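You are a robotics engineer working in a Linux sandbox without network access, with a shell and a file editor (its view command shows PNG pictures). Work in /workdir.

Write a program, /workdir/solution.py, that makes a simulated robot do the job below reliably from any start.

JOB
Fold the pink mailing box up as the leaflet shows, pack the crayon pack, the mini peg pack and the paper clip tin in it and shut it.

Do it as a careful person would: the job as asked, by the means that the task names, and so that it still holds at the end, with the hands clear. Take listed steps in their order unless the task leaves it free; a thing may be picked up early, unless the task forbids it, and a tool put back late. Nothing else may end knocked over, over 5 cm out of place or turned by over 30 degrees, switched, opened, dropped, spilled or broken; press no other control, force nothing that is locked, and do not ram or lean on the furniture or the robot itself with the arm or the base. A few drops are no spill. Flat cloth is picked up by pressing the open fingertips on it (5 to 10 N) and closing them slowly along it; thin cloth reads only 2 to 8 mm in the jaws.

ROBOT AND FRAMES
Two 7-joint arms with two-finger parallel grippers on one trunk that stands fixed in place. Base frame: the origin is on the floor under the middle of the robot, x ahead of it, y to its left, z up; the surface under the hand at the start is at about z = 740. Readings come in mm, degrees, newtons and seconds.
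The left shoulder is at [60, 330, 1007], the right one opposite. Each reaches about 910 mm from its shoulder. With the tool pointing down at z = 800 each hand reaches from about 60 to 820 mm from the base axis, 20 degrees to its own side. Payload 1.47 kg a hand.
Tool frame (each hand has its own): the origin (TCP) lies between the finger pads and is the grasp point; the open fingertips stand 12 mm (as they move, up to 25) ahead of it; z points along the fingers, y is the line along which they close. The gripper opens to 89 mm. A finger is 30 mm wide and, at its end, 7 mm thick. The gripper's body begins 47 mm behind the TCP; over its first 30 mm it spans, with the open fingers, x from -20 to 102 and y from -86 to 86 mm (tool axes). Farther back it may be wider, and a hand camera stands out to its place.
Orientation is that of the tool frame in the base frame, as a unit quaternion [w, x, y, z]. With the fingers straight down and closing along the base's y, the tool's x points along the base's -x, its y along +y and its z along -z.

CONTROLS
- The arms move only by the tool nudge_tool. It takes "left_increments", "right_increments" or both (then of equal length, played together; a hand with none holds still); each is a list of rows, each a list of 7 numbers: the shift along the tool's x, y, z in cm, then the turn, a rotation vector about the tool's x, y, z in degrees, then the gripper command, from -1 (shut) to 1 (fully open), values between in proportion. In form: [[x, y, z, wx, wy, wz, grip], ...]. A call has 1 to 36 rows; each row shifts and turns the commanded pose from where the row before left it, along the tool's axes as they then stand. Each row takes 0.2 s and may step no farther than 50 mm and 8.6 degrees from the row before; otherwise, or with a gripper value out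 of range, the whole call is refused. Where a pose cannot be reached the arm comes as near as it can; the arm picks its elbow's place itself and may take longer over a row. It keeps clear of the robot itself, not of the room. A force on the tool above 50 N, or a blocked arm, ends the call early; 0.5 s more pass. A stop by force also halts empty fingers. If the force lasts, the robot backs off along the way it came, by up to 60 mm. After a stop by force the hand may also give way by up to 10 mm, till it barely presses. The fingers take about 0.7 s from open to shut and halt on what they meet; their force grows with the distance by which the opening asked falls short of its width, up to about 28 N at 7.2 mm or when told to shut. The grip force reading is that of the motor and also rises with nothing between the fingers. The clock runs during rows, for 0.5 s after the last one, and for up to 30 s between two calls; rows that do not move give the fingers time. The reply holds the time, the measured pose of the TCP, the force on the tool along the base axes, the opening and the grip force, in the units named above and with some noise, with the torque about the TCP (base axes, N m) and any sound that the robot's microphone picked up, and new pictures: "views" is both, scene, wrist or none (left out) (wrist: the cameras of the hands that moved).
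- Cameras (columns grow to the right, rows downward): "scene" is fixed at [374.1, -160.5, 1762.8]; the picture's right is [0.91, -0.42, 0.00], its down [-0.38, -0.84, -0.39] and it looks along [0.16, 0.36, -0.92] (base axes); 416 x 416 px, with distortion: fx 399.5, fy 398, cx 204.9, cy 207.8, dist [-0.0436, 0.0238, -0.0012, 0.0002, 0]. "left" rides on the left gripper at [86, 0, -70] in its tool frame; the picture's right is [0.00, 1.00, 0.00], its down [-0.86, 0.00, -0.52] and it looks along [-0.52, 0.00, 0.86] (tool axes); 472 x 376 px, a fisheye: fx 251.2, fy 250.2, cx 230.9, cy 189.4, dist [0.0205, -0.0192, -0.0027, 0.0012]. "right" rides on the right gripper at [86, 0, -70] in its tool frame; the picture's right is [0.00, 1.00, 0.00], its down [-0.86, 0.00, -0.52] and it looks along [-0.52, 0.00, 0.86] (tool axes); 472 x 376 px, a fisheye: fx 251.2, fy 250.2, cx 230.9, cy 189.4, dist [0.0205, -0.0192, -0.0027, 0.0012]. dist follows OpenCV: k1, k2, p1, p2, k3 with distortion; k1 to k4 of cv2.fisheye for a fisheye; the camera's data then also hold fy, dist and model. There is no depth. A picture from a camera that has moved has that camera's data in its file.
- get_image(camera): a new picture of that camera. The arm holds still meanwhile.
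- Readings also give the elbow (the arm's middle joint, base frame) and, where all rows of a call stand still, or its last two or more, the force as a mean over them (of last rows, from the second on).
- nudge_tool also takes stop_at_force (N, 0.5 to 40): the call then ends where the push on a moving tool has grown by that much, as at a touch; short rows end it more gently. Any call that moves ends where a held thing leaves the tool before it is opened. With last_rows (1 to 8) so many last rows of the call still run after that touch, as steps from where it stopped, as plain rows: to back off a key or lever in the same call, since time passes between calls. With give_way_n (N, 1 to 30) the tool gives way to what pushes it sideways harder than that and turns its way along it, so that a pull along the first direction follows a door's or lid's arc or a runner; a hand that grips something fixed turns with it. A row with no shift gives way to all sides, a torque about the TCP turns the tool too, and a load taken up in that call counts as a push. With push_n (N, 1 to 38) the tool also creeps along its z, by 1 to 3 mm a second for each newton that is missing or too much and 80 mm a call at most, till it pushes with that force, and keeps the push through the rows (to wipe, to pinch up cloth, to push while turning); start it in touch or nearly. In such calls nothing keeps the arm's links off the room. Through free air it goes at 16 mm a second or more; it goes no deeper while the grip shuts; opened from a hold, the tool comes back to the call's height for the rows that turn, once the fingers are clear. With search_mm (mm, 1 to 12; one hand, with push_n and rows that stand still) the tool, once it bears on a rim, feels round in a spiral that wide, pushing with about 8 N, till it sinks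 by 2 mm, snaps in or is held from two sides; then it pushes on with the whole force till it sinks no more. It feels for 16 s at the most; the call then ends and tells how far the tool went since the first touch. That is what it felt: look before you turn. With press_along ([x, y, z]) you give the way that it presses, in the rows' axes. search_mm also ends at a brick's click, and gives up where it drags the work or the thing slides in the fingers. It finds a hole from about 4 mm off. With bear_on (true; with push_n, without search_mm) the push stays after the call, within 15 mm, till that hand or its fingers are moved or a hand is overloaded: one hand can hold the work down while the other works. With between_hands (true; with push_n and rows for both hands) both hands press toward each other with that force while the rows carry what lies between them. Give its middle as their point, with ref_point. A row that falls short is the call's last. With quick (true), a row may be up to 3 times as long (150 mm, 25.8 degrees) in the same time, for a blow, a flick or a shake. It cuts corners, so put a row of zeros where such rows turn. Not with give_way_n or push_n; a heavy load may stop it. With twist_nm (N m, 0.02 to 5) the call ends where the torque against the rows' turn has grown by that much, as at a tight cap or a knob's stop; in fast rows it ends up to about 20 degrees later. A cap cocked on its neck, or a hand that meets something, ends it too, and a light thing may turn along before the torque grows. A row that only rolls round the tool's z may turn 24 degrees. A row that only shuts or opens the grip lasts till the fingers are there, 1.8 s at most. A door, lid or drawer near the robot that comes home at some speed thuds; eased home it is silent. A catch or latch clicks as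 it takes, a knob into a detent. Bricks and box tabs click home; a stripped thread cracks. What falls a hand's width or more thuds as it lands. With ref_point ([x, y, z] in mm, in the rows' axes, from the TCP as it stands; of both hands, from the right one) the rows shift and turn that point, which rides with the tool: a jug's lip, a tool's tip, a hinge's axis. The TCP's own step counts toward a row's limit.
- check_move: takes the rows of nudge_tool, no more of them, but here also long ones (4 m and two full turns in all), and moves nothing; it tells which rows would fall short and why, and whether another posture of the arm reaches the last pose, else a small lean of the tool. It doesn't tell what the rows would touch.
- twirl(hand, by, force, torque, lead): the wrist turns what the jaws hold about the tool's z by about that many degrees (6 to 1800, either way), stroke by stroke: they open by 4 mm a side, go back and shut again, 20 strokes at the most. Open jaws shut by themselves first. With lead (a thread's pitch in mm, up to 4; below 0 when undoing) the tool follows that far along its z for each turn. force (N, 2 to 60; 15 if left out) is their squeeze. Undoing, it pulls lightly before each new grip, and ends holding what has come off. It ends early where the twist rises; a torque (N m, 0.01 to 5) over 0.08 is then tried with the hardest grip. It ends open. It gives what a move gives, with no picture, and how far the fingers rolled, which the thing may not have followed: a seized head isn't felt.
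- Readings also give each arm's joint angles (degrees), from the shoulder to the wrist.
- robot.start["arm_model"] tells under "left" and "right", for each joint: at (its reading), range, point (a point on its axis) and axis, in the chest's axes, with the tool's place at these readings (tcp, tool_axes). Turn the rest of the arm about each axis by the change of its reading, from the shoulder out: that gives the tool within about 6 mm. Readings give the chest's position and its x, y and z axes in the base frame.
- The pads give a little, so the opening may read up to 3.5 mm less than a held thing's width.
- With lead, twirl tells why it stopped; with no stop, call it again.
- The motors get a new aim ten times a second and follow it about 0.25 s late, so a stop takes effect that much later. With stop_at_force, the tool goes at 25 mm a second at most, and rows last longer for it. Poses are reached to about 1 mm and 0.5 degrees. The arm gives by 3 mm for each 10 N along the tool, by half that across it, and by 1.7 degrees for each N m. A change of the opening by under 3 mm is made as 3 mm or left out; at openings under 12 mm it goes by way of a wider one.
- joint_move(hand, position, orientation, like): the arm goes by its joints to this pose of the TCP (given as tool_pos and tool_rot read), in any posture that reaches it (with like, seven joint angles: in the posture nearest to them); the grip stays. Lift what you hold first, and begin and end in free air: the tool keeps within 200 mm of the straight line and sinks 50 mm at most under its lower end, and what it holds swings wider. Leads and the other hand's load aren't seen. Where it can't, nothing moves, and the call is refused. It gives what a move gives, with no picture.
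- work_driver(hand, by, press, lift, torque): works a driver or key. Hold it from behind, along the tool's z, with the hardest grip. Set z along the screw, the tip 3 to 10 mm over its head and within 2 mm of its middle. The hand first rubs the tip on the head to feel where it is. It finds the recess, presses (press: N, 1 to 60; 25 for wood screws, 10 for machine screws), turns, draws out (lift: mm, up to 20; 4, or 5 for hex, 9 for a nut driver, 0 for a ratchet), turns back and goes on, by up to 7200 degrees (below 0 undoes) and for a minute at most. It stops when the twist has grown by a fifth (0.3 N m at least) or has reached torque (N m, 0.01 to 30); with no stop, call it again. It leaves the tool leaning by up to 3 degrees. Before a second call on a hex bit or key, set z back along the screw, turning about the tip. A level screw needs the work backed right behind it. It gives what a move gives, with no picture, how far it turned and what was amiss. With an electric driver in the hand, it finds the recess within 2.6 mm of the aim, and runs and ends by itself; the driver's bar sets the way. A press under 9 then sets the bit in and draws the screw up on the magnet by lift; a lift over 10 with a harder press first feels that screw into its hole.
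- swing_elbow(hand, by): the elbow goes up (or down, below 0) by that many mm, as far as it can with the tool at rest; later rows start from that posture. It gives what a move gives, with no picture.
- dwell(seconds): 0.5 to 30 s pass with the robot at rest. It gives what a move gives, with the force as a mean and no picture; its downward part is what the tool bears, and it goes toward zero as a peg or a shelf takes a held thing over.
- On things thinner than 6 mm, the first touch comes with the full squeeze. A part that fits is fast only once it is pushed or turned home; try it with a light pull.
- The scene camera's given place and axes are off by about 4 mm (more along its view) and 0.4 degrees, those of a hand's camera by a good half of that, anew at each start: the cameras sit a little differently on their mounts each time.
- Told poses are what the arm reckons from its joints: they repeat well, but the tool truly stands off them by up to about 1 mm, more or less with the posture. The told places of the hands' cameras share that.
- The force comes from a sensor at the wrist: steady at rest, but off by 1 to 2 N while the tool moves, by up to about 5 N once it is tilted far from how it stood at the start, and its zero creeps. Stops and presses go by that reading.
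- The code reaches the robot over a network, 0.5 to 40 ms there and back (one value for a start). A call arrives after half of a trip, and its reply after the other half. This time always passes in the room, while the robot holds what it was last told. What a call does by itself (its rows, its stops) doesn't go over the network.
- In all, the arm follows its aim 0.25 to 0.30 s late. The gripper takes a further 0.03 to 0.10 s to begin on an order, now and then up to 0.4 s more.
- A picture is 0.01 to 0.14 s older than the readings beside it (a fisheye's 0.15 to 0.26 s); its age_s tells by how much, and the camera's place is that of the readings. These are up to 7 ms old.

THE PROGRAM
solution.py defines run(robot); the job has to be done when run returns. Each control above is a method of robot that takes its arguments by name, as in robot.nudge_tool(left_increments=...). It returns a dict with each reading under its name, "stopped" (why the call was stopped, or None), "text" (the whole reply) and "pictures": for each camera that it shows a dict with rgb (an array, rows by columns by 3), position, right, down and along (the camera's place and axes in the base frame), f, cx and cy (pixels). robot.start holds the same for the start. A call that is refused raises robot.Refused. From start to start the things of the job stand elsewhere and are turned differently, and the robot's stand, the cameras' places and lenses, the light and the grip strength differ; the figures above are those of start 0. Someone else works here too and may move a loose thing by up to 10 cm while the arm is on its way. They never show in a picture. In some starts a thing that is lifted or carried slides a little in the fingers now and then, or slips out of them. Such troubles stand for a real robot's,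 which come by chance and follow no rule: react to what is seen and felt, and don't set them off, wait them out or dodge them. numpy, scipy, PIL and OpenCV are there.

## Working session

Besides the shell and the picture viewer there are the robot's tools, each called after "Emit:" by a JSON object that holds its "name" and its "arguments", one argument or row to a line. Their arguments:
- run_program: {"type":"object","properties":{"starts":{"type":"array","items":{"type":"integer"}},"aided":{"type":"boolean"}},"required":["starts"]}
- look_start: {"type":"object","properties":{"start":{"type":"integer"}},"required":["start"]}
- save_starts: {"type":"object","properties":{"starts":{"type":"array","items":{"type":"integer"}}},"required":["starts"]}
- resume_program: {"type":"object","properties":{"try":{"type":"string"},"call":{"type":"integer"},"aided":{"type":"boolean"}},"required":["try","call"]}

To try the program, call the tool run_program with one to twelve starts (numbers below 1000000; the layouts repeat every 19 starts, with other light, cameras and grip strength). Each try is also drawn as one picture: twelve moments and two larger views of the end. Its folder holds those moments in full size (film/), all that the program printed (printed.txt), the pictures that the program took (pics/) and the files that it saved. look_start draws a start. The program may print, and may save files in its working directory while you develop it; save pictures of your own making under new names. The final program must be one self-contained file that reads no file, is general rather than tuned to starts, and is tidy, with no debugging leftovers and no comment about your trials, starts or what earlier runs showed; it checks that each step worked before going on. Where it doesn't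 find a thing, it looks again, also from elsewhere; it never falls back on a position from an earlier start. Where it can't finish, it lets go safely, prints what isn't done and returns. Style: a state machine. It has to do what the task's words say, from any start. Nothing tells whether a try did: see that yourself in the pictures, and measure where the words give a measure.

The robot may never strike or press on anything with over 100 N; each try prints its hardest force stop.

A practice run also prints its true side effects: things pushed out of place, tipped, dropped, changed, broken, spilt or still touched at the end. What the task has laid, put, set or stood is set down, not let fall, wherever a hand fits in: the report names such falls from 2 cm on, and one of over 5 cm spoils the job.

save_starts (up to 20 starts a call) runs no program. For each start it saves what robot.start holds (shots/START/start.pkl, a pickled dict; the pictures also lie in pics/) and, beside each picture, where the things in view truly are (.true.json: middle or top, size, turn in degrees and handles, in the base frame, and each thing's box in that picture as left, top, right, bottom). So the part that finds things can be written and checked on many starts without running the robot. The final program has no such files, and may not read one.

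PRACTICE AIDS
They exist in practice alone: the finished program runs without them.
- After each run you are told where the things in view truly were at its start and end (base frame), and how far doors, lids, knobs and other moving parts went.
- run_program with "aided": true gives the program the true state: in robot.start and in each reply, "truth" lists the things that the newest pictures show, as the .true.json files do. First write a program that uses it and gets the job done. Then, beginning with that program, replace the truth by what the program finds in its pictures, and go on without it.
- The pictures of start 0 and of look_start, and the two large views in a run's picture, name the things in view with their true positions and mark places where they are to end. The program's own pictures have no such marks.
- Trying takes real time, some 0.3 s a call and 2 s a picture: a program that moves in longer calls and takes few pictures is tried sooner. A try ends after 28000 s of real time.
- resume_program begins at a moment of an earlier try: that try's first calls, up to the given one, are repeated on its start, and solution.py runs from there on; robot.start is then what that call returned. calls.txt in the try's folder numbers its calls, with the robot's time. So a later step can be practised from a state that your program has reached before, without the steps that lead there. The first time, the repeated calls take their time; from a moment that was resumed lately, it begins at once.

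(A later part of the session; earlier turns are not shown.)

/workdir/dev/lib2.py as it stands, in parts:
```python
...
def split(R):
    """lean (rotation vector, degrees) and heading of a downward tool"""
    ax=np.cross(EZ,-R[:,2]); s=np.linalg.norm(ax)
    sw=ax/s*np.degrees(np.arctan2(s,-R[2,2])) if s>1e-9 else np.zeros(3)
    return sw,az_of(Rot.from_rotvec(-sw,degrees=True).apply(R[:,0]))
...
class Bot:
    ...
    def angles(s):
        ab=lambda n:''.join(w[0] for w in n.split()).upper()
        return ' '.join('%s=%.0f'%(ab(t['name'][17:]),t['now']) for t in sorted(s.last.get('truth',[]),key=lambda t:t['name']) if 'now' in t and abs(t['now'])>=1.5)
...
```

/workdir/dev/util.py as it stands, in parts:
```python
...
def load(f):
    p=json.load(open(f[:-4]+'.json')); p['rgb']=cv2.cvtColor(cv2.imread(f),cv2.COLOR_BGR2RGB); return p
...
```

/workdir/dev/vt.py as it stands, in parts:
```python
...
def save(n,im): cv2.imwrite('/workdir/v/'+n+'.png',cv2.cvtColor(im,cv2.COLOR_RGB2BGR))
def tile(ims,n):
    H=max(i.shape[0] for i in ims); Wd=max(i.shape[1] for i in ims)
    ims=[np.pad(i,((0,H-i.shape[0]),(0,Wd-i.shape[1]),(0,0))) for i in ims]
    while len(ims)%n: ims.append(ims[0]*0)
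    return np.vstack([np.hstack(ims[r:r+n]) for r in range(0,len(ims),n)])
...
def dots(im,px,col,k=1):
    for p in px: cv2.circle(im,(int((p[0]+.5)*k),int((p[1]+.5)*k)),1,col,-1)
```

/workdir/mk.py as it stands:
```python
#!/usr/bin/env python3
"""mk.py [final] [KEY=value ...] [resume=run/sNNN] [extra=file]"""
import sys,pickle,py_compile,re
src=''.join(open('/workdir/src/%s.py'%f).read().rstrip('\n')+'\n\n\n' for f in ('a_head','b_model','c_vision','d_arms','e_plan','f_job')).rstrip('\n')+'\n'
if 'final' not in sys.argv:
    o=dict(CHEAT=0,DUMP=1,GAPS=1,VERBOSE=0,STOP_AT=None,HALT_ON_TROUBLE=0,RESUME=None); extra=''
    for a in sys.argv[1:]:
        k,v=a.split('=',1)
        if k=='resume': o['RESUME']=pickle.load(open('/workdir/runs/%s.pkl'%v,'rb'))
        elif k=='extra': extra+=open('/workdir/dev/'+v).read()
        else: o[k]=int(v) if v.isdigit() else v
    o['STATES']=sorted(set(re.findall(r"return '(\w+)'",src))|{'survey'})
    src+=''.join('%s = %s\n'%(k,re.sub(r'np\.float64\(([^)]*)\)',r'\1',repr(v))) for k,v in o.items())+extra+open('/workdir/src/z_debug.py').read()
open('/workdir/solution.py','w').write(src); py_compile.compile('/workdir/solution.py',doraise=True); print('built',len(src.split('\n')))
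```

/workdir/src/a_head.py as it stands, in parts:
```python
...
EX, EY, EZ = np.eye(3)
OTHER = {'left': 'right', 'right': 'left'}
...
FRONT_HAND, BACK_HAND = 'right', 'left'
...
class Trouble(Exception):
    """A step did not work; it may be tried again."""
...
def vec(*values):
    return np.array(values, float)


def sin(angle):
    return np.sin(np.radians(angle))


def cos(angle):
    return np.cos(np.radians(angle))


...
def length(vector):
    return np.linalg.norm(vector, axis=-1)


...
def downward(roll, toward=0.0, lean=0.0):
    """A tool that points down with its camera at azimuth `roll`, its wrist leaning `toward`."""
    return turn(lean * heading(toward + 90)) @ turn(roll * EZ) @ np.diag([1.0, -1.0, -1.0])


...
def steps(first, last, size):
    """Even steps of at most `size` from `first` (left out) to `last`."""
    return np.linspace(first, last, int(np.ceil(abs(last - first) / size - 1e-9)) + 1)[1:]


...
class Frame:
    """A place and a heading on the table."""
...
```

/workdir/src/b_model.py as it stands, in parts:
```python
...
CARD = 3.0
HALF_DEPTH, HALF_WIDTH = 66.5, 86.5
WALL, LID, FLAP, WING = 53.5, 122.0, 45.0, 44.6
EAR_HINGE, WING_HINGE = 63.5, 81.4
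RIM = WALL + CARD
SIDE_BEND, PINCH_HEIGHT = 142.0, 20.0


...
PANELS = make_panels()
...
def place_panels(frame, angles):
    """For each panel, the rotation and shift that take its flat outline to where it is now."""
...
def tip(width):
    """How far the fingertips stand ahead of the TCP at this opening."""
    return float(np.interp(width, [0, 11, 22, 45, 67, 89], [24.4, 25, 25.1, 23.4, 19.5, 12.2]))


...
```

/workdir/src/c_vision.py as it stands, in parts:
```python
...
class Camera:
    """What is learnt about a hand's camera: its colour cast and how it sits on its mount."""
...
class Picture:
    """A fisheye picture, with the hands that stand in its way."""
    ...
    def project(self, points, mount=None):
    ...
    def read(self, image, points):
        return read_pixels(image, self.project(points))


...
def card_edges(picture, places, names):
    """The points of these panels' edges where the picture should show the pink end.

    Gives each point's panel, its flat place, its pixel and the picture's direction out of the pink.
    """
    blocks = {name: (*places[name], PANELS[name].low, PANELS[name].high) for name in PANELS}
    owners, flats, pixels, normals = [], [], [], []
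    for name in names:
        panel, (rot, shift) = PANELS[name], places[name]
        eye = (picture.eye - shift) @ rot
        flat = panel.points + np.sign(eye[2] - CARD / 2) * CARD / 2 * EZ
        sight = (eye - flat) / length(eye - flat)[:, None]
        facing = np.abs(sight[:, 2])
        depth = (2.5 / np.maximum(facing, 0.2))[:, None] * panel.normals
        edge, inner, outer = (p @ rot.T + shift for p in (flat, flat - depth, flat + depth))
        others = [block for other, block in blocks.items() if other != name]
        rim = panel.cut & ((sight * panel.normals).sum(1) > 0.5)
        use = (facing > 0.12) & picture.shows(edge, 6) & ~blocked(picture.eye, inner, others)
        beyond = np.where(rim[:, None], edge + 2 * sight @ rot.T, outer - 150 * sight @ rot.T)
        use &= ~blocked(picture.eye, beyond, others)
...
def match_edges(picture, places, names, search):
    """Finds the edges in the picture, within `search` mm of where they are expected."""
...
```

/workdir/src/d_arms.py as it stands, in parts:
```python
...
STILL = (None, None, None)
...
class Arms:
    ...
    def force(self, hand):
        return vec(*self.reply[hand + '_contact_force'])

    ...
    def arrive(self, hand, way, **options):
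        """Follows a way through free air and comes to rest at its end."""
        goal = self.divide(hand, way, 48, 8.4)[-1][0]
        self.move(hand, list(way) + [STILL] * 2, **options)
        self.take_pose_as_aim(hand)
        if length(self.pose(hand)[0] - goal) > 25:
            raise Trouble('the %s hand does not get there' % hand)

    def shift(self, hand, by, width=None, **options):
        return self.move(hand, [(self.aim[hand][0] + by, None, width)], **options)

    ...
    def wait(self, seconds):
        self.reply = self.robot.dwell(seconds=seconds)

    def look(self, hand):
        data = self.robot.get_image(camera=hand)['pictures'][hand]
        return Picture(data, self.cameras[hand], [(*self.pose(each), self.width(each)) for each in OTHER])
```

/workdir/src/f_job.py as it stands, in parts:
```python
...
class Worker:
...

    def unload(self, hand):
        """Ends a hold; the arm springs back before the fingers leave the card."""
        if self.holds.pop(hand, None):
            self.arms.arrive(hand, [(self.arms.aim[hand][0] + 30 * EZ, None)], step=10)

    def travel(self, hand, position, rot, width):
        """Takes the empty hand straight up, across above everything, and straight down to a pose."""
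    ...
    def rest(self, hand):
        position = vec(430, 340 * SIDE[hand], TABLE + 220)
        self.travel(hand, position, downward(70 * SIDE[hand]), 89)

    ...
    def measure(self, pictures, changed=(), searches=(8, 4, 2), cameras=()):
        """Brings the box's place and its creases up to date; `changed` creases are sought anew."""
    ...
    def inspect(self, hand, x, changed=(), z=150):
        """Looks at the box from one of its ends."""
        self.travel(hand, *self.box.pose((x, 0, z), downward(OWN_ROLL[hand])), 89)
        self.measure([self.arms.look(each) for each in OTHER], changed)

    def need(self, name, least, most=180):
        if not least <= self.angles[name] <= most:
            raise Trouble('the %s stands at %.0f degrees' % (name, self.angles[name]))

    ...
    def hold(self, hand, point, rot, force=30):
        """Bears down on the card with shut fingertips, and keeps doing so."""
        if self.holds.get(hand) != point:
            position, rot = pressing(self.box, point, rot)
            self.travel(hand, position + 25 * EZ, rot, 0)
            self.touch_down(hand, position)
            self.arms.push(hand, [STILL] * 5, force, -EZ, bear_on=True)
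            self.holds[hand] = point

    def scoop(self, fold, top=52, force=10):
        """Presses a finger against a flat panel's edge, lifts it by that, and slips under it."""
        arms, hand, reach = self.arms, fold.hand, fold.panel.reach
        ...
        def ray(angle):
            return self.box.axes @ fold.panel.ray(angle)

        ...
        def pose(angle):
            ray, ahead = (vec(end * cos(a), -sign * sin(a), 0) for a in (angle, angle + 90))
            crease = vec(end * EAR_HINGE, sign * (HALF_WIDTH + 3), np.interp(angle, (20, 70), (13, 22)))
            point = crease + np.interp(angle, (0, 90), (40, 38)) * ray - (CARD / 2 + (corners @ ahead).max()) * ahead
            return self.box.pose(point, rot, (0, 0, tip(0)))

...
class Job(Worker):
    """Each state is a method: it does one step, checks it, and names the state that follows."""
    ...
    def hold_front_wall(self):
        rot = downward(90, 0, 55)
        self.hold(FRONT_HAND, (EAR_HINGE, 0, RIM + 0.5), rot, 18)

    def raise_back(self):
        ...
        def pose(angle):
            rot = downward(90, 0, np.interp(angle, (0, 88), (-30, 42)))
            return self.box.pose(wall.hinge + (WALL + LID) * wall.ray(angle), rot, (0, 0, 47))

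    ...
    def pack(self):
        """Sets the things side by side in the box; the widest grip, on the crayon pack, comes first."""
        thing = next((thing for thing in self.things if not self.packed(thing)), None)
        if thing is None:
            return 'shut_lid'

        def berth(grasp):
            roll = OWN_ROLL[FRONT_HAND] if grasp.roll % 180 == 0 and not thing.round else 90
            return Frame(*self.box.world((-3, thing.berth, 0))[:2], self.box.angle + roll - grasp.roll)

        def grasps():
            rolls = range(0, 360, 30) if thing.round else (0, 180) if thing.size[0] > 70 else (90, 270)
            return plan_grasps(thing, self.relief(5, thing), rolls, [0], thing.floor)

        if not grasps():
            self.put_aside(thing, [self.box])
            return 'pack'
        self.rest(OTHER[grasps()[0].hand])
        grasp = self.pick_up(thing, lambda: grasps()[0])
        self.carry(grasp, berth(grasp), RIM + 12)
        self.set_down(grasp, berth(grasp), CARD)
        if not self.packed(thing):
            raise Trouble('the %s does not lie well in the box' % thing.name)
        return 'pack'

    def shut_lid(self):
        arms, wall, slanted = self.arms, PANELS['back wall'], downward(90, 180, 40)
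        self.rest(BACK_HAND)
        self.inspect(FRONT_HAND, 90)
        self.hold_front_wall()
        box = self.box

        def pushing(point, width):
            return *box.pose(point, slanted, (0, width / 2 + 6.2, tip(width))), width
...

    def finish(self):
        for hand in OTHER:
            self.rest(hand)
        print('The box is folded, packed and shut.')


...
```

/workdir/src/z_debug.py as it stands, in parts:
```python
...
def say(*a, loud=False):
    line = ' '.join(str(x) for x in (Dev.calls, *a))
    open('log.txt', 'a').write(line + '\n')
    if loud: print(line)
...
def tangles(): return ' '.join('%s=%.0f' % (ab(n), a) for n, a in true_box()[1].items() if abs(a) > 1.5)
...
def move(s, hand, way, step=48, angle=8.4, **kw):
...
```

Emit:
{"name": "resume_program", "arguments": {
  "try": "042_start1",
  "call": 327,
  "aided": true
}}

```text
start 1: the program ran to its end; ended at 698 s after 26 calls; force stops 0; side effects: parcel lid is still touched; picture: runs/043_start1/film.png
truly, at the start (base frame, mm): pink mailing box middle [503.0, 45.0, 741.0], turned 84.0 degrees; crayon pack middle [651.0, -227.0, 748.0], turned 111.0 degrees; pink mailing box inside top [501.0, 45.0, 743.0], turned 84.0 degrees; mini peg pack middle [633.0, 335.0, 748.0], turned -12.0 degrees; paper clip tin middle [834.0, -315.0, 748.0], turned -79.0 degrees; pink mailing box right front ear middle [607.0, 147.0, 741.0], turned to -0.0 degrees (shut 90.0, open 0.0); pink mailing box right side middle [515.0, 157.0, 741.0], turned to -0.0 degrees (shut 90.0, open 0.0); box leaflet middle [817.0, 74.0, 873.0], turned -82.0 degrees; pink mailing box front wall middle [596.0, 35.0, 741.0], turned to -0.0 degrees (shut 90.0, open 0.0); pink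 mailing box wall top middle [625.0, 32.0, 741.0], turned to -0.0 degrees (shut 90.0, open 0.0); pink mailing box right back ear middle [423.0, 167.0, 741.0], turned to 0.0 degrees (shut 90.0, open 0.0); pink mailing box inner wall middle [655.0, 28.0, 741.0], turned to -0.0 degrees (shut 90.0, open 0.0); pink mailing box back wall middle [410.0, 55.0, 741.0], turned to -0.0 degrees (shut 90.0, open 0.0); pink mailing box right lid wing middle [331.0, 166.0, 741.0], turned to 0.0 degrees (shut 90.0, open 0.0); pink mailing box left front ear middle [583.0, -77.0, 741.0], turned to -0.0 degrees (shut 90.0, open 0.0); pink mailing box left back ear middle [399.0, -58.0, 741.0], turned to 0.0 degrees (shut 90.0, open 0.0)
truly, at the end (base frame, mm): pink mailing box middle [482.0, -45.0, 741.0], turned -2.0 degrees; crayon pack middle [486.0, -44.0, 751.0], turned -93.0 degrees; pink mailing box inside top [482.0, -43.0, 743.0], turned -2.0 degrees; mini peg pack middle [534.0, -42.0, 751.0], turned 87.0 degrees; paper clip tin middle [432.0, -44.0, 751.0], turned -81.0 degrees; pink mailing box lid middle [484.0, 8.0, 844.0], turned to 51.1 degrees (shut 90.0, open 0.0); pink mailing box lid flap middle [482.0, -45.0, 898.0], turned to 56.6 degrees (shut 90.0, open 0.0); pink mailing box left lid wing middle [399.0, -7.0, 837.0], turned to 83.4 degrees (shut 90.0, open 0.0); pink mailing box back wall middle [484.0, 31.0, 766.0], turned to 69.6 degrees (shut 90.0, open 0.0); pink mailing box right lid wing middle [566.0, -12.0, 837.0], turned to 87.0 degrees (shut 90.0, open 0.0); pink mailing box left back ear middle [426.0, 21.0, 769.0], turned to 88.0 degrees (shut 90.0, open 0.0); pink mailing box right back ear middle [542.0, 17.0, 769.0], turned to 88.0 degrees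 (shut 90.0, open 0.0); pink mailing box wall top middle [480.0, -109.0, 795.0], turned to 79.2 degrees (shut 90.0, open 0.0); pink mailing box front wall middle [480.0, -112.0, 768.0], turned to 89.6 degrees (shut 90.0, open 0.0); pink mailing box inner wall middle [480.0, -105.0, 770.0], turned to 99.9 degrees (shut 90.0, open 0.0); pink mailing box left side middle [395.0, -43.0, 768.0], turned to 88.7 degrees (shut 90.0, open 0.0)
truly, parts that move: pink mailing box right front ear turns from 90 (shut) to 0 (open) degrees: -0 at the start, -0 to 91.8 on the way, 89.6 at the end; pink mailing box right side turns from 90 (shut) to 0 (open) degrees: -0 at the start, -0 to 88.8 on the way, 88.7 at the end; pink mailing box front wall turns from 90 (shut) to 0 (open) degrees: -0 at the start, -0 to 90.7 on the way, 89.6 at the end; pink mailing box wall top turns from 90 (shut) to 0 (open) degrees: -0 at the start, -0 to 80.9 on the way, 79.2 at the end; pink mailing box right back ear turns from 90 (shut) to 0 (open) degrees: 0 at the start, 0 to 90 on the way, 88 at the end; pink mailing box inner wall turns from 90 (shut) to 0 (open) degrees: -0 at the start, -0 to 123.8 on the way, 99.9 at the end; pink mailing box back wall turns from 90 (shut) to 0 (open) degrees: -0 at the start, -1.4 to 90.5 on the way, 69.6 at the end; pink mailing box right lid wing turns from 90 (shut) to 0 (open) degrees: 0 at the start, 0 to 148.5 on the way, 87 at the end
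353 TROUBLE shut_lid the lid stands at 51 degrees
353 END shut_lid t=697 S+=89 S-=89 FE+=90 FE-=90 BE+=88 BE-=88 W+=87 W-=83 F=57 L=51 BW=70 FW=90 WT=79 IW=100
```

```bash
cd /workdir && cat runs/043*/log.txt | sed 's/S+=8. S-=8. FE+=90 FE-=90 //; s/FW=90 WT=79 IW=100//'; cat runs/034_start11/printed.txt | tail -30
```

```text
327 == shut_lid t=642 BE+=87 BE-=87 W+=87 W-=83 F=46 BW=34 
328      l [-383.4  -55.5  220.1] off 1 F [ 0.3 -0.4 -0.2] w 88.8 BE+=87 BE-=87 W+=87 W-=83 F=46 BW=34 
329      r [ 90.3   0.5 149.7] off 1 F [ 0.3 -0.2  0.2] w 88.8 BE+=87 BE-=87 W+=87 W-=83 F=46 BW=34 
331  m01 err [-2.3 -0.2 -0. ] moved [-0.2  0.6] -0.2 
332      r [ 83.6  -0.5 100.8] off 1 F [ 0.2 -0.6 -0.5] w 0.0 BE+=87 BE-=87 W+=87 W-=83 F=46 BW=34 
333      r [83.6  0.4 83.4] off 1 F [ 0.2 -0.3 -0.3] w 0.0 BE+=87 BE-=87 W+=87 W-=83 F=46 BW=34 
334      r [83.8 -0.3 69.5] off 2 F [ 0.3 -0.3 -0.6] w 0.0 BE+=87 BE-=87 W+=87 W-=83 F=46 BW=34 
335      r [83.9  0.3 39.6] off 30 F [ 0.3 -0.7 -0.5] w 0.0 BE+=87 BE-=87 W+=87 W-=83 F=46 BW=34 
336      l [-260.6   -0.5  134.9] off 1 F [-1.6 -2.1  0.8] w 0.0 BE+=87 BE-=87 W+=87 W-=83 F=46 BW=34 
337      l [-235.8    1.1   90.1] off 1 F [-3.3 -2.   1.6] w 0.0 BE+=87 BE-=87 W+=87 W-=83 F=52 BW=32 
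338      l [-88.4   0.6 171.7] off 1 F [-2.3 -2.3  0.3] w 0.0 BE+=87 BE-=87 W+=87 W-=83 F=46 L=7 BW=86 
339      l [-59.9   0.4  76.4] off 1 F [-1.6 -2.4  2.4] w 70.5 BE+=90 BE-=90 W+=87 W-=87 F=45 L=60 BW=90 
340      r [154.2  -0.4 108.6] off 15 F [ 0.2 -0.1  0. ] w 40.0 BE+=90 BE-=90 W+=87 W-=87 F=45 L=60 BW=90 
341      l [-54.4   1.   74.4] off 2 F [-1.5 -2.4  2.9] w 70.5 BE+=90 BE-=90 W+=87 W-=87 F=45 L=62 BW=90 
342      r [102.3   0.3 117.7] off 1 F [ 0.3 -0.2  0.1] w 40.0 BE+=90 BE-=90 W+=87 W-=87 F=45 L=62 BW=90 
343      r [73.3  0.  81.7] off 2 F [ 3.7  0.5 -1. ] w 40.0 BE+=90 BE-=90 W+=87 W-=87 F=94 L=62 BW=89 
344      l [-55.6   1.3  65.5] off 5 F [-5.1 -5.4 10. ] w 71.6 BE+=89 BE-=89 W+=87 W-=87 F=96 L=71 BW=88 
345      r [111.4  -0.4  85.9] off 1 F [ 0.2 -0.1  0.2] w 40.0 BE+=89 BE-=89 W+=87 W-=87 F=96 L=71 BW=88 
346      l [-54.1   1.7  63.2] off 13 F [-6.4 -7.7 21.5] w 74.0 BE+=90 BE-=90 W+=87 W-=87 F=97 L=70 BW=89 
347      l [-53.5   2.2  61.7] off 17 F [ -7.8 -11.4  29.3] w 75.6 BE+=90 BE-=90 W+=87 W-=87 F=97 L=69 BW=90 
349      l [-56.8   2.7  64.2] off 8 F [-3.1 -2.9 12.8] w 72.4 BE+=89 BE-=89 W+=87 W-=87 F=92 L=74 BW=86 
350      l [-77.    0.5 126.6] off 1 F [-1.9 -2.1  0.6] w 69.9 BE+=88 BE-=88 W+=87 W-=83 F=57 L=51 BW=70 
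351      r [130.1  -0.1 150.6] off 1 F [ 0.2 -0.1  0.2] w 88.8 BE+=88 BE-=88 W+=87 W-=83 F=57 L=51 BW=70 
353  m02 err [-3.1  0.4  0.2] moved [0.9 2.6] -0.6 F 88/57 L 37/51 BW 90/70 FW 84/90 
353 TROUBLE shut_lid the lid stands at 51 degrees
353 END shut_lid t=697 BE+=88 BE-=88 W+=87 W-=83 F=57 L=51 BW=70 
12 352 open [-175.6    0.2  158.1] F [-0.3 -0.5  0.3] LF=49 RBE=87 @ 476 -36 741 -89 
13 353 open [-165.5   -0.1  207.2] F [-0.1 -0.2  0.4]  @ 476 -36 742 -89 
   J left [17, 9, -15, 136, 59, 51, -43]
15 358 back [-139.1   -0.5  137.6] F [ 0.7  0.2 -0.3] BW=64 L=4 LF=50 RBE=88 @ 476 -36 742 -89 1
16 360 back [-73.3  -0.4 152.6] F [0.4 1.  0.1] BW=85 LBE=89 L=7 @ 476 -36 743 -89 1
17 361 lid [-50.1   0.3 133.2] F [-0.2  0.4  1.4] BW=90 LBE=90 L=15 @ 476 -36 742 -89 
18 363 lid [-59.7  -0.1  79.8] F [0.  0.3 2.3] L=33 RBE=90 @ 476 -36 741 -89 
19 364 lid [-49.8  -0.3  69.5] F [0.  0.5 2. ] L=45 @ 476 -36 741 -89 
20 365 lid [-44.3   0.1  57.5] F [1.1 0.4 2.4] LLW=87 L=58 RLW=87 @ 476 -36 741 -89 
21 369 free [-44.8  -0.   56.9] F [1.1 0.7 1.4] L=56 @ 476 -39 741 -89 
   J right [118, -28, -96, 130, -36, 53, 134]
22 370 lid [-39.6  -0.1  54.4] F [0.8 0.4 2.6] L=58 @ 476 -45 741 -89 
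24 374 tuck [77.7 -0.3 71.1] F [1.6 0.8 0.8] L=59 LF=78 @ 476 -45 741 -89 
25 375 tuck [68.2 -0.5 62.4] F [2.3 0.3 1. ] L=60 LF=92 @ 476 -45 741 -89 
26 376 tuck [56.6 -0.5 58.9] F [2.7 0.7 0.1] BW=89 LF=107 @ 476 -44 741 -89 
27 377 down [-39.4   0.1  52. ] F [-1.1 -1.9  5.6] BW=90 L=61 LF=108 @ 476 -44 741 -89 
[ 0.3 -2.7 -0.8]
28 378 down [-39.7   0.2  48.9] F [-0.4 -0.8  5.3] BW=88 L=66 @ 476 -44 741 -89 
[ 0.1 -2.5 -0.8]
29 379 down [-39.2   0.5  43.9] F [-0.5 -0.5  5.1] LBE=89 L=73 LF=106 RBE=89 @ 477 -44 741 -89 
[ 0.2 -2.5 -0.6]
30 381 Fout [-39.5   0.5  43.6] F [0.8 1.3 3.3] BW=87 L=74 LF=96 @ 477 -44 741 -89 
31 382 down [-38.5   0.5  38.6] F [1.7 1.2 4. ] BW=86 LLW=88 L=80 LF=94 RLW=88 @ 477 -44 741 -89 
32 383 down [-38.    0.4  34.5] F [2.2 1.7 3.4] BW=87 L=85 LF=93 @ 477 -44 741 -89 
33 385 home [-37.3  -0.1  24. ] F [ 1.7 -0.3  6. ] BW=88 LBE=90 L=95 LF=84 RBE=90 @ 477 -44 741 -89 
34 391 home [-37.4   0.   24. ] F [ 1.7 -0.2  6. ]  @ 477 -44 741 -89 
35 393 up [-41.9   0.   31.9] F [ 1.2  0.5 -0.3]  @ 476 -42 741 -89 
36 395 up [-62.2   0.4 101.5] F [ 1.1  0.5 -0.1]  @ 476 -42 741 -89 
38 400 away [281.1 -48.8 135.6] F [-0.2  0.2  0.5] RS=90 @ 476 -42 741 -89 
40 420 end [281.3 -49.1 135.7] F [ 0.2 -0.   0.6] BW=88 FW=90 IW=99 LBE=90 LLW=88 L=95 LF=84 RFE=90 RLW=88 RS=90 WT=80 @ 476 -42 741 -89 
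```

```bash
cd /workdir && ls runs/043_start1/film; sed -n 330,340p runs/043_start1/calls.txt | cut -c1-200; grep -n "def hold_top" -A12 runs/034_start11/solution.py; head -12 runs/034_start11/printed.txt
```

```text
00_344s.png
01_363s.png
02_383s.png
03_429s.png
04_454s.png
05_478s.png
06_507s.png
07_534s.png
08_565s.png
09_633s.png
10_668s.png
11_698s.png
330 648.3 s get_image
331 648.3 s get_image
332 652.8 s nudge_tool
333 653.5 s nudge_tool
334 655.4 s nudge_tool
335 656.9 s nudge_tool
336 660.5 s nudge_tool
337 661.5 s nudge_tool
338 664.4 s nudge_tool
339 667.8 s nudge_tool
340 672.1 s nudge_tool
258:def hold_top(s):
259-    F=s.F; R=lean(down(90),0,55); P,Q=s.f.pose((63.5,0,57),R,(0,6.2*np.sign(R[0,1]),24.4))
260-    s.travel(F,P,Q,0,to=8); s.go(F,[(P-8*EZ,Q)],step=3,stop_at_force=3)
261-    s.go(F,[(None,None)]*4,push_n=18,bear_on=True,press_along=[float(x) for x in -Q.T@EZ]); s.locate(); s.log(F,'held'); s.J(F)
262-def back(s):
263-    K=s.K; f=s.f; H=V(-66.5,0,1.5)
264-    def G(b): return f.pose(H+175.5*rad(b),lean(down(90),0,np.interp(b,[0,88],[-30,42])),(0,0,47))
265-    P,Q=G(0); s.travel(K,P-Q[:,2]*35,Q,26,to=0); s.go(K,[(P,Q)]+[(None,None,0)]*4); s.log(K,'pinch'); print(s.last[K+'_width'])
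266-    for bs in ((5,10,20,30),(40,50,60),(70,80,88)):
267-        s.go(K,[G(b) for b in bs],step=20); s.log(K,'lift')
268-    s.dwell(2)
269-    s.go(K,[G(b) for b in (80,70,60,50)]+[(None,None,40)]*3,step=20); s.log(K,'open')
270-    s.go(K,[(s.cmd[K][0]-s.cmd[K][1][:,2]*50,None)]); s.log(K,'open')
   OFF right 20.8 1.0 
5 337 held [58.9  0.2 59.2] F [ 1.4 -2.9 16.8] FW=90 IW=99 LBE=87 LLW=86 LF=50 RBE=87 RFE=91 RLW=86 RS=89 WT=80 @ 475 -38 741 -89 
   J right [104, -91, -104, 134, -57, 37, 34]
7 341 pinch [-253.4   -0.6   20.9] F [2.8 0.7 0.1] LF=59 RFE=90 @ 475 -37 741 -89 
2.9
8 343 lift [-222.7    0.2  111.2] F [-2.5 -0.9  0.2] L=13 LF=52 RFE=91 @ 475 -36 743 -89 2
9 345 lift [-148.3    0.1  174.9] F [-1.6  0.   0.8] LF=45 RFE=90 @ 475 -36 742 -89 1
10 347 lift [-58.2  -0.  194. ] F [-1.1 -0.3  1.2] BW=81 L=10 LF=40 RBE=89 @ 475 -36 742 -89 1
12 352 open [-175.6    0.2  158.1] F [-0.3 -0.5  0.3] LF=49 RBE=87 @ 476 -36 741 -89 
13 353 open [-165.5   -0.1  207.2] F [-0.1 -0.2  0.4]  @ 476 -36 742 -89 
   J left [17, 9, -15, 136, 59, 51, -43]
15 358 back [-139.1   -0.5  137.6] F [ 0.7  0.2 -0.3] BW=64 L=4 LF=50 RBE=88 @ 476 -36 742 -89 1
```

View /workdir/runs/043_start1/film.png

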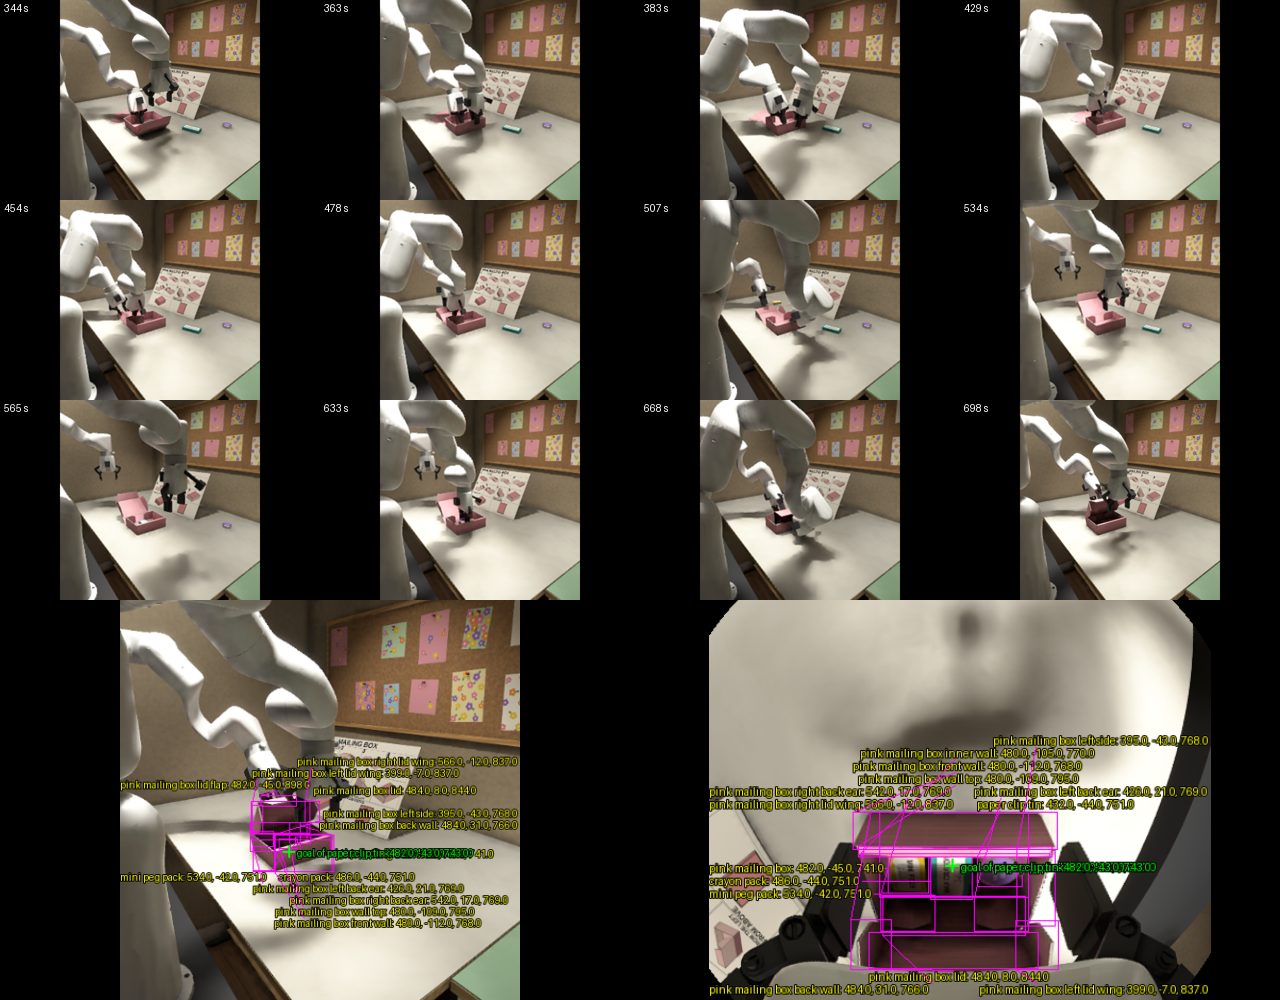

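```bash
cd /workdir && cat dev/vt.py; ls runs/042_start1/*.pkl runs/03[789]*/m*.pkl | wc -l
```

```text
import glob,json,time,pickle,sys,os
for f in ('a_head','b_model','c_vision','d_arms','e_plan','f_job'): exec(open('/workdir/src/%s.py'%f).read())
np.set_printoptions(precision=1,suppress=True,linewidth=200)
def loadd(f):
    p=json.load(open(f[:-4]+'.json')); p['rgb']=cv2.cvtColor(cv2.imread(f),cv2.COLOR_BGR2RGB); return p
def save(n,im): cv2.imwrite('/workdir/v/'+n+'.png',cv2.cvtColor(im,cv2.COLOR_RGB2BGR))
def tile(ims,n):
    H=max(i.shape[0] for i in ims); Wd=max(i.shape[1] for i in ims)
    ims=[np.pad(i,((0,H-i.shape[0]),(0,Wd-i.shape[1]),(0,0))) for i in ims]
    while len(ims)%n: ims.append(ims[0]*0)
    return np.vstack([np.hstack(ims[r:r+n]) for r in range(0,len(ims),n)])
def mkpic(f,cam,w=89):
    d=loadd(f); r,dn,al=(np.array(d[k]) for k in ('right','down','along'))
    z=-0.5195*dn+0.8545*al; z/=length(z); x=np.cross(r,z); R=np.array([x,r,z]).T
    return Picture(d,cam,[(np.array(d['position'])-R@vec(86,0,-70),R,w)])
def truth_frame(T):
    t=T['pink mailing box']; c=vec(*t['centre'][:2])
    ref={'right side':(0,86.5),'left side':(0,-86.5),'back wall':(-66.5,0),'front wall':(66.5,0),'lid':(-120,0),'lid flap':(-242,0),'wall top':(120,0),'inner wall':(126.5,0)}
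    P=[(ref[n],T[n]['pivot'][:2]) for n in ref if n in T]+[((0,0),c)]
    A=np.array([p[0] for p in P],float); Q=np.array([p[1] for p in P],float); a=A-A.mean(0); q=Q-Q.mean(0)
    th=np.degrees(np.arctan2((a[:,0]*q[:,1]-a[:,1]*q[:,0]).sum(),(a*q).sum()))
    c=Q.mean(0)-turn(th*EZ)[:2,:2]@A.mean(0); return Frame(*c,th)
def err(f,t): return np.r_[t.local(f.origin)[:2],wrap(f.angle-t.angle)]
def dots(im,px,col,k=1):
    for p in px: cv2.circle(im,(int((p[0]+.5)*k),int((p[1]+.5)*k)),1,col,-1)
38
```

```bash
cd /workdir && cat >> dev/vt.py <<'EOF'
def loadm(f):
    d=pickle.load(open(f,'rb')); cams={}; pics=[]
    for p in d['pics']:
        if p['cam'] not in cams:
            c=cams[p['cam']]=Camera(); c.white=p['white']; c.mount=p['mount'].copy()
        pics.append(Picture(p['data'],cams[p['cam']],p['hands']))
    d['pictures']=pics; d['true']=Frame(*d['box']); return d
def ab(n): return ''.join(w[0] for w in n.split()).upper() + (n[-2] if n[-1] == '1' else '')
def overlay(pic,frame,angles,search=4,k=2):
    im=cv2.resize(np.asarray(pic.data['rgb']),None,fx=k,fy=k,interpolation=cv2.INTER_CUBIC)
    pl=place_panels(frame,angles)
    o,f,px,n=card_edges(pic,pl,list(PANELS)); dots(im,px,(0,255,0),k)
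    o,f,px,n=match_edges(pic,pl,list(PANELS),search); dots(im,px,(0,120,255),k)
    return im
EOF
cat > dev/v1.py <<'EOF'
exec(open('/workdir/dev/vt.py').read())
ims=[]
for f in sys.argv[1:]:
    d=loadm('/workdir/runs/'+f+'.pkl')
    for p in d['pictures']:
        if length(p.eye-d['true'].origin)<400: ims.append(overlay(p,d['true'],d['angles'])[:600,150:800])
    print(f,[p.camera.mount for p in d['pictures']])
save('a',tile(ims,2))
EOF
python3 dev/v1.py 042_start1/m07 042_start1/m05
```

```text
042_start1/m07 [array([ 0.5,  1.3, -1.4,  0.1, -0.2, -0. ]), array([-1.5,  1.3, -0.2, -0.2,  0.1, -0.1])]
042_start1/m05 [array([ 0.5,  1.3, -1.4,  0.1, -0.2, -0. ]), array([-1.5,  1.3, -0.2, -0.2,  0.1, -0.1])]
```

View /workdir/v/a.png

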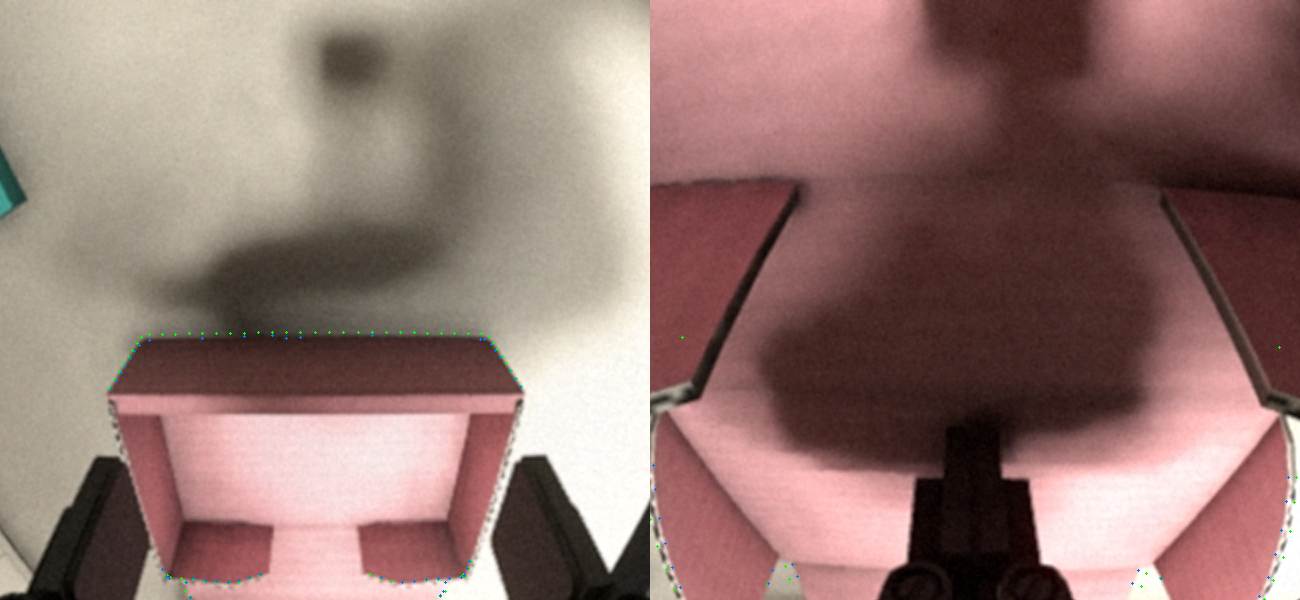

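```bash
cd /workdir && cat > dev/v2.py <<'EOF'
exec(open('/workdir/dev/vt.py').read())
from collections import defaultdict
S=defaultdict(list)
for f in sorted(sum([glob.glob('/workdir/runs/%s*/m*.pkl'%r) for r in sys.argv[1:]],[])):
    d=loadm(f); pl=place_panels(d['true'],d['angles'])
    for p in d['pictures']:
        o,fl,px,n=match_edges(p,pl,list(PANELS),5)
        for name,q,x,nn in zip(o,fl,px,n):
            w=pl[name][0]@q+pl[name][1]; dist=length(w-p.eye)
            r=(x-p.project(w))@nn
            P=PANELS[name]; i=length(P.points[:,:2]-q[:2]).argmin()
            kind='cut' if P.cut[i] else 'crease'
            eye=(p.eye-pl[name][1])@pl[name][0]; s=(eye-q)/length(eye-q)
            rim=s@P.normals[i]
            folded=abs(pl[name][0][2,2])<0.9
            S[(kind,'folded' if folded else 'flat','rim%+d'%np.round(rim*2),'near' if dist<260 else 'far')].append((r,r*dist/251))
for k in sorted(S):
    a=np.array(S[k])
    if len(a)>30: print(k,len(a),'px %.2f mm %.2f  mad %.2f'%(np.median(a[:,0]),np.median(a[:,1]),np.median(abs(a[:,0]-np.median(a[:,0])))))
EOF
python3 dev/v2.py 039 042
```

```text
('crease', 'folded', 'rim-1', 'far') 82 px -0.46 mm -0.68  mad 0.42
('crease', 'folded', 'rim-1', 'near') 33 px -0.69 mm -0.44  mad 0.57
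('crease', 'folded', 'rim-2', 'near') 129 px -1.75 mm -1.55  mad 0.81
('cut', 'flat', 'rim+0', 'far') 78 px -0.21 mm -0.31  mad 0.23
('cut', 'flat', 'rim+0', 'near') 146 px -0.02 mm -0.02  mad 1.01
('cut', 'flat', 'rim+1', 'far') 44 px 0.64 mm 0.84  mad 0.65
('cut', 'flat', 'rim+1', 'near') 51 px 0.45 mm 0.43  mad 0.21
('cut', 'flat', 'rim-1', 'far') 83 px 0.08 mm 0.09  mad 0.32
('cut', 'flat', 'rim-1', 'near') 283 px -0.08 mm -0.06  mad 0.51
('cut', 'flat', 'rim-2', 'near') 46 px 0.17 mm 0.10  mad 0.19
('cut', 'folded', 'rim+0', 'far') 31 px -0.71 mm -0.99  mad 0.44
('cut', 'folded', 'rim+0', 'near') 64 px 2.35 mm 1.26  mad 1.05
('cut', 'folded', 'rim+1', 'far') 262 px 0.00 mm 0.00  mad 0.40
('cut', 'folded', 'rim+1', 'near') 164 px 0.11 mm 0.11  mad 0.79
('cut', 'folded', 'rim+2', 'near') 115 px 0.36 mm 0.31  mad 0.51
('cut', 'folded', 'rim-1', 'far') 33 px -0.57 mm -0.83  mad 0.30
('cut', 'folded', 'rim-1', 'near') 57 px -1.05 mm -0.92  mad 0.40
```

```bash
cd /workdir && python3 - <<'EOF'
s=open('src/f_job.py').read()
a=s.index("    def shut_lid(self):")
b=s.index("    def finish(self):")
new='''    def over_lid(self, gape):
        """The back hand's pose with one finger behind the back wall and the other on the lid."""
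        x = -70 + 70 * cos(40)
        z = 55 + CARD / 2 / cos(gape) + (x + HALF_DEPTH) * np.tan(np.radians(gape))
        return self.box.pose((x, 0, z), downward(90, 180, 40), (0, 35, tip(70)))

    def lower_lid(self):
        """Stands the back wall up and brings the lid down till it gapes a little."""
        arms, wall, slanted = self.arms, PANELS['back wall'], downward(90, 180, 40)
        self.rest(BACK_HAND)
        self.inspect(FRONT_HAND, 110)
        self.hold_front_wall()

        def pushing(point, width):
            return *self.box.pose(point, slanted, (0, width / 2 + 6.2, tip(width))), width

        def raising(angle):
            edge = wall.hinge + (WALL + LID) * wall.ray(angle) + CARD / 2 * wall.ray(angle - 90)
            return pushing(edge + 20 * (slanted[:, 2] if angle < 50 else -wall.ray(angle)), 0)

        def lowering(angle, radius, width):
            return pushing(LID_HINGE + radius * wall.ray(90 + angle) + CARD / 2 * wall.ray(angle), width)

        first = min(self.angles['back wall'], 50) - 15
        self.travel(BACK_HAND, *pushing(wall.hinge + 200 * wall.ray(first), 0))
        arms.move(BACK_HAND, [raising(angle) for angle in [first, *steps(first, 90, 10)]], step=20)
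        arms.move(BACK_HAND, [lowering(*stage) for stage in (
            (8, 95, 0), (16, 85, 0), (22, 75, 20), (28, 70, 45), (34, 66, 70), (40, 66, 70), (46, 64, 70),
            (52, 62, 70), (58, 60, 70))], step=10)
        self.angles.update({'back wall': 90, 'lid': 58})
        if length(arms.force(BACK_HAND)) > 12:
            raise Trouble('the wings do not go into the box')
        return 'tuck_flap'

    def tuck_flap(self):
        """Bends the flap in over the front wall while the other hand lowers the lid."""
        arms, gape = self.arms, 26
        crease = LID_HINGE + LID * vec(cos(gape), 0, sin(gape))

        def tucking(angle, off=0):
            edge = crease + FLAP * vec(cos(angle), 0, -sin(angle)) + CARD / 2 * vec(sin(angle), 0, cos(angle))
            return self.box.pose((edge[0] + off, 0, max(59, edge[2] - 9)), downward(0), (-15, 0, tip(40)))

        self.unload(FRONT_HAND, 24)
        arms.shift(FRONT_HAND, self.box.axes @ vec(70, 0, 10))
        arms.move(BACK_HAND, [self.over_lid(30), self.over_lid(gape)], step=6)
        arms.arrive(FRONT_HAND, [(*tucking(10, 50), 40)])
        self.measure([arms.look(FRONT_HAND)])
        for depth in (53, 49, 45):
            arms.move(BACK_HAND, [self.over_lid(gape)], step=3)
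            tucked = np.degrees(np.arccos((depth - CARD / 2 - crease[0]) / FLAP))
            if depth == 53:
                arms.move(FRONT_HAND, [tucking(10, 12), tucking(10)], step=20)
                arms.move(FRONT_HAND, [tucking(angle) for angle in steps(10, tucked - 8, 8)], step=5)
            arms.move(FRONT_HAND, [tucking(tucked), STILL], step=5)
            arms.move(BACK_HAND, [self.over_lid(angle) for angle in (22, 18, 14)] + [STILL], step=3)
            if arms.force(BACK_HAND)[2] < 9:
                arms.shift(FRONT_HAND, self.box.axes @ vec(40, 0, 3), step=10)
                return 'press_lid'
        raise Trouble('the flap does not go in behind the front wall')

    def press_lid(self):
        arms = self.arms
        arms.move(BACK_HAND, [self.over_lid(gape) for gape in (8, 3)], step=3)
        arms.shift(BACK_HAND, -6 * EZ, step=2, stop_at_force=15)
        arms.wait(8)
        arms.shift(BACK_HAND, self.box.axes @ vec(-2, 0, 12), step=2)
        arms.shift(BACK_HAND, self.box.axes @ vec(-20, 0, 70), step=10)
        self.angles.update({'back wall': 90, 'lid': 90, 'flap': 88})
        self.rest(BACK_HAND)
        self.inspect(FRONT_HAND, 130, ['lid'])
        self.need('lid', 85)
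        return 'finish'

'''
s=s[:a]+new+s[b:]
s=s.replace("return 'shut_lid'","return 'lower_lid'")
s=s.replace('''        rot = downward(90, 0, 55)
        self.hold(FRONT_HAND, (EAR_HINGE, 0, RIM + 0.5), rot, 18)
''','''        self.hold(FRONT_HAND, (54, 0, RIM - 1.5), downward(90, 0, 55), 18)
        self.measure([self.arms.look(hand) for hand in OTHER])
''')
s=s.replace('''    def unload(self, hand):''','''    def unload(self, hand, by=30):''').replace("self.arms.aim[hand][0] + 30 * EZ, None)], step=10)","self.arms.aim[hand][0] + by * EZ, None)], step=10)")
s=s.replace('''            self.holds[hand] = point
''','''            self.holds[hand] = point
            if self.arms.force(hand)[2] < force / 2:
                raise Trouble('the %s hand slips off the card' % hand)
''')
open('src/f_job.py','w').write(s)
s=open('src/b_model.py').read()
s=s.replace("RIM = WALL + CARD\n","RIM = WALL + CARD\nLID_HINGE = vec(-HALF_DEPTH, 0, WALL + CARD / 2)\n")
open('src/b_model.py','w').write(s)
s=open('src/c_vision.py').read()
s=s.replace("        flat = panel.points + np.sign(eye[2] - CARD / 2) * CARD / 2 * EZ\n","        flat = panel.points + CARD / 2 * (np.sign(eye[2] - CARD / 2) * EZ - panel.normals * ~panel.cut[:, None])\n")
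open('src/c_vision.py','w').write(s)
import pickle
d=pickle.load(open('runs/042_start1/s327.pkl','rb')); d['state']='lower_lid'; pickle.dump(d,open('runs/042_start1/s327.pkl','wb'))
EOF
cat > dev/x2.py <<'EOF'
_fin = Job.finish
def finish(self):
    _fin(self)
    for _ in range(2):
        self.arms.wait(30); self.arms.robot.get_image(camera='scene'); say('wait', tangles())
Job.finish = finish
EOF
./mk.py CHEAT=1 HALT_ON_TROUBLE=1 VERBOSE=1 resume=042_start1/s327 extra=x2.py
```

```text
built 1591
```

Emit:
{"name": "resume_program", "arguments": {
  "try": "042_start1",
  "call": 327,
  "aided": true
}}

```text
start 1: the program ran to its end; ended at 773 s after 39 calls; force stops 0; side effects: none; picture: runs/044_start1/film.png
truly, at the start (base frame, mm): pink mailing box middle [503.0, 45.0, 741.0], turned 84.0 degrees; crayon pack middle [651.0, -227.0, 748.0], turned 111.0 degrees; pink mailing box inside top [501.0, 45.0, 743.0], turned 84.0 degrees; mini peg pack middle [633.0, 335.0, 748.0], turned -12.0 degrees; paper clip tin middle [834.0, -315.0, 748.0], turned -79.0 degrees; pink mailing box right front ear middle [607.0, 147.0, 741.0], turned to -0.0 degrees (shut 90.0, open 0.0); pink mailing box right side middle [515.0, 157.0, 741.0], turned to -0.0 degrees (shut 90.0, open 0.0); box leaflet middle [817.0, 74.0, 873.0], turned -82.0 degrees; pink mailing box front wall middle [596.0, 35.0, 741.0], turned to -0.0 degrees (shut 90.0, open 0.0); pink mailing box wall top middle [625.0, 32.0, 741.0], turned to -0.0 degrees (shut 90.0, open 0.0); pink mailing box right back ear middle [423.0, 167.0, 741.0], turned to 0.0 degrees (shut 90.0, open 0.0); pink mailing box inner wall middle [655.0, 28.0, 741.0], turned to -0.0 degrees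 (shut 90.0, open 0.0); pink mailing box back wall middle [410.0, 55.0, 741.0], turned to -0.0 degrees (shut 90.0, open 0.0); pink mailing box right lid wing middle [331.0, 166.0, 741.0], turned to 0.0 degrees (shut 90.0, open 0.0); pink mailing box left front ear middle [583.0, -77.0, 741.0], turned to -0.0 degrees (shut 90.0, open 0.0); pink mailing box left back ear middle [399.0, -58.0, 741.0], turned to 0.0 degrees (shut 90.0, open 0.0)
truly, at the end (base frame, mm): pink mailing box wall top middle [480.0, -120.0, 795.0], turned to 79.2 degrees (shut 90.0, open 0.0); pink mailing box front wall middle [480.0, -124.0, 768.0], turned to 89.6 degrees (shut 90.0, open 0.0); pink mailing box lid flap middle [481.0, -112.0, 777.0], turned to 89.1 degrees (shut 90.0, open 0.0); pink mailing box lid middle [482.0, -49.0, 797.0], turned to 90.3 degrees (shut 90.0, open 0.0); pink mailing box left lid wing middle [399.0, -51.0, 777.0], turned to 87.9 degrees (shut 90.0, open 0.0); pink mailing box left side middle [395.0, -55.0, 768.0], turned to 89.1 degrees (shut 90.0, open 0.0); pink mailing box right side middle [569.0, -59.0, 768.0], turned to 89.1 degrees (shut 90.0, open 0.0); pink mailing box back wall middle [483.0, 11.0, 768.0], turned to 87.4 degrees (shut 90.0, open 0.0)
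truly, parts that move: pink mailing box right front ear turns from 90 (shut) to 0 (open) degrees: -0 at the start, -0 to 89.6 on the way, 89.6 at the end; pink mailing box right side turns from 90 (shut) to 0 (open) degrees: -0 at the start, -0 to 89.1 on the way, 89.1 at the end; pink mailing box front wall turns from 90 (shut) to 0 (open) degrees: -0 at the start, -0 to 90.5 on the way, 89.6 at the end; pink mailing box wall top turns from 90 (shut) to 0 (open) degrees: -0 at the start, -0 to 79.4 on the way, 79.2 at the end; pink mailing box right back ear turns from 90 (shut) to 0 (open) degrees: 0 at the start, 0 to 90 on the way, 89.5 at the end; pink mailing box inner wall turns from 90 (shut) to 0 (open) degrees: -0 at the start, -0 to 99.9 on the way, 99.9 at the end; pink mailing box back wall turns from 90 (shut) to 0 (open) degrees: -0 at the start, -0 to 90.5 on the way, 87.4 at the end; pink mailing box right lid wing turns from 90 (shut) to 0 (open) degrees: 0 at the start, 0 to 87.9 on the way, 87.9 at the end
The box is folded, packed and shut.
366 END finish t=772 S+=89 S-=89 FE+=90 FE-=90 BE+=90 BE-=90 W+=88 W-=88 F=89 L=90 BW=87 FW=90 WT=79 IW=100
```

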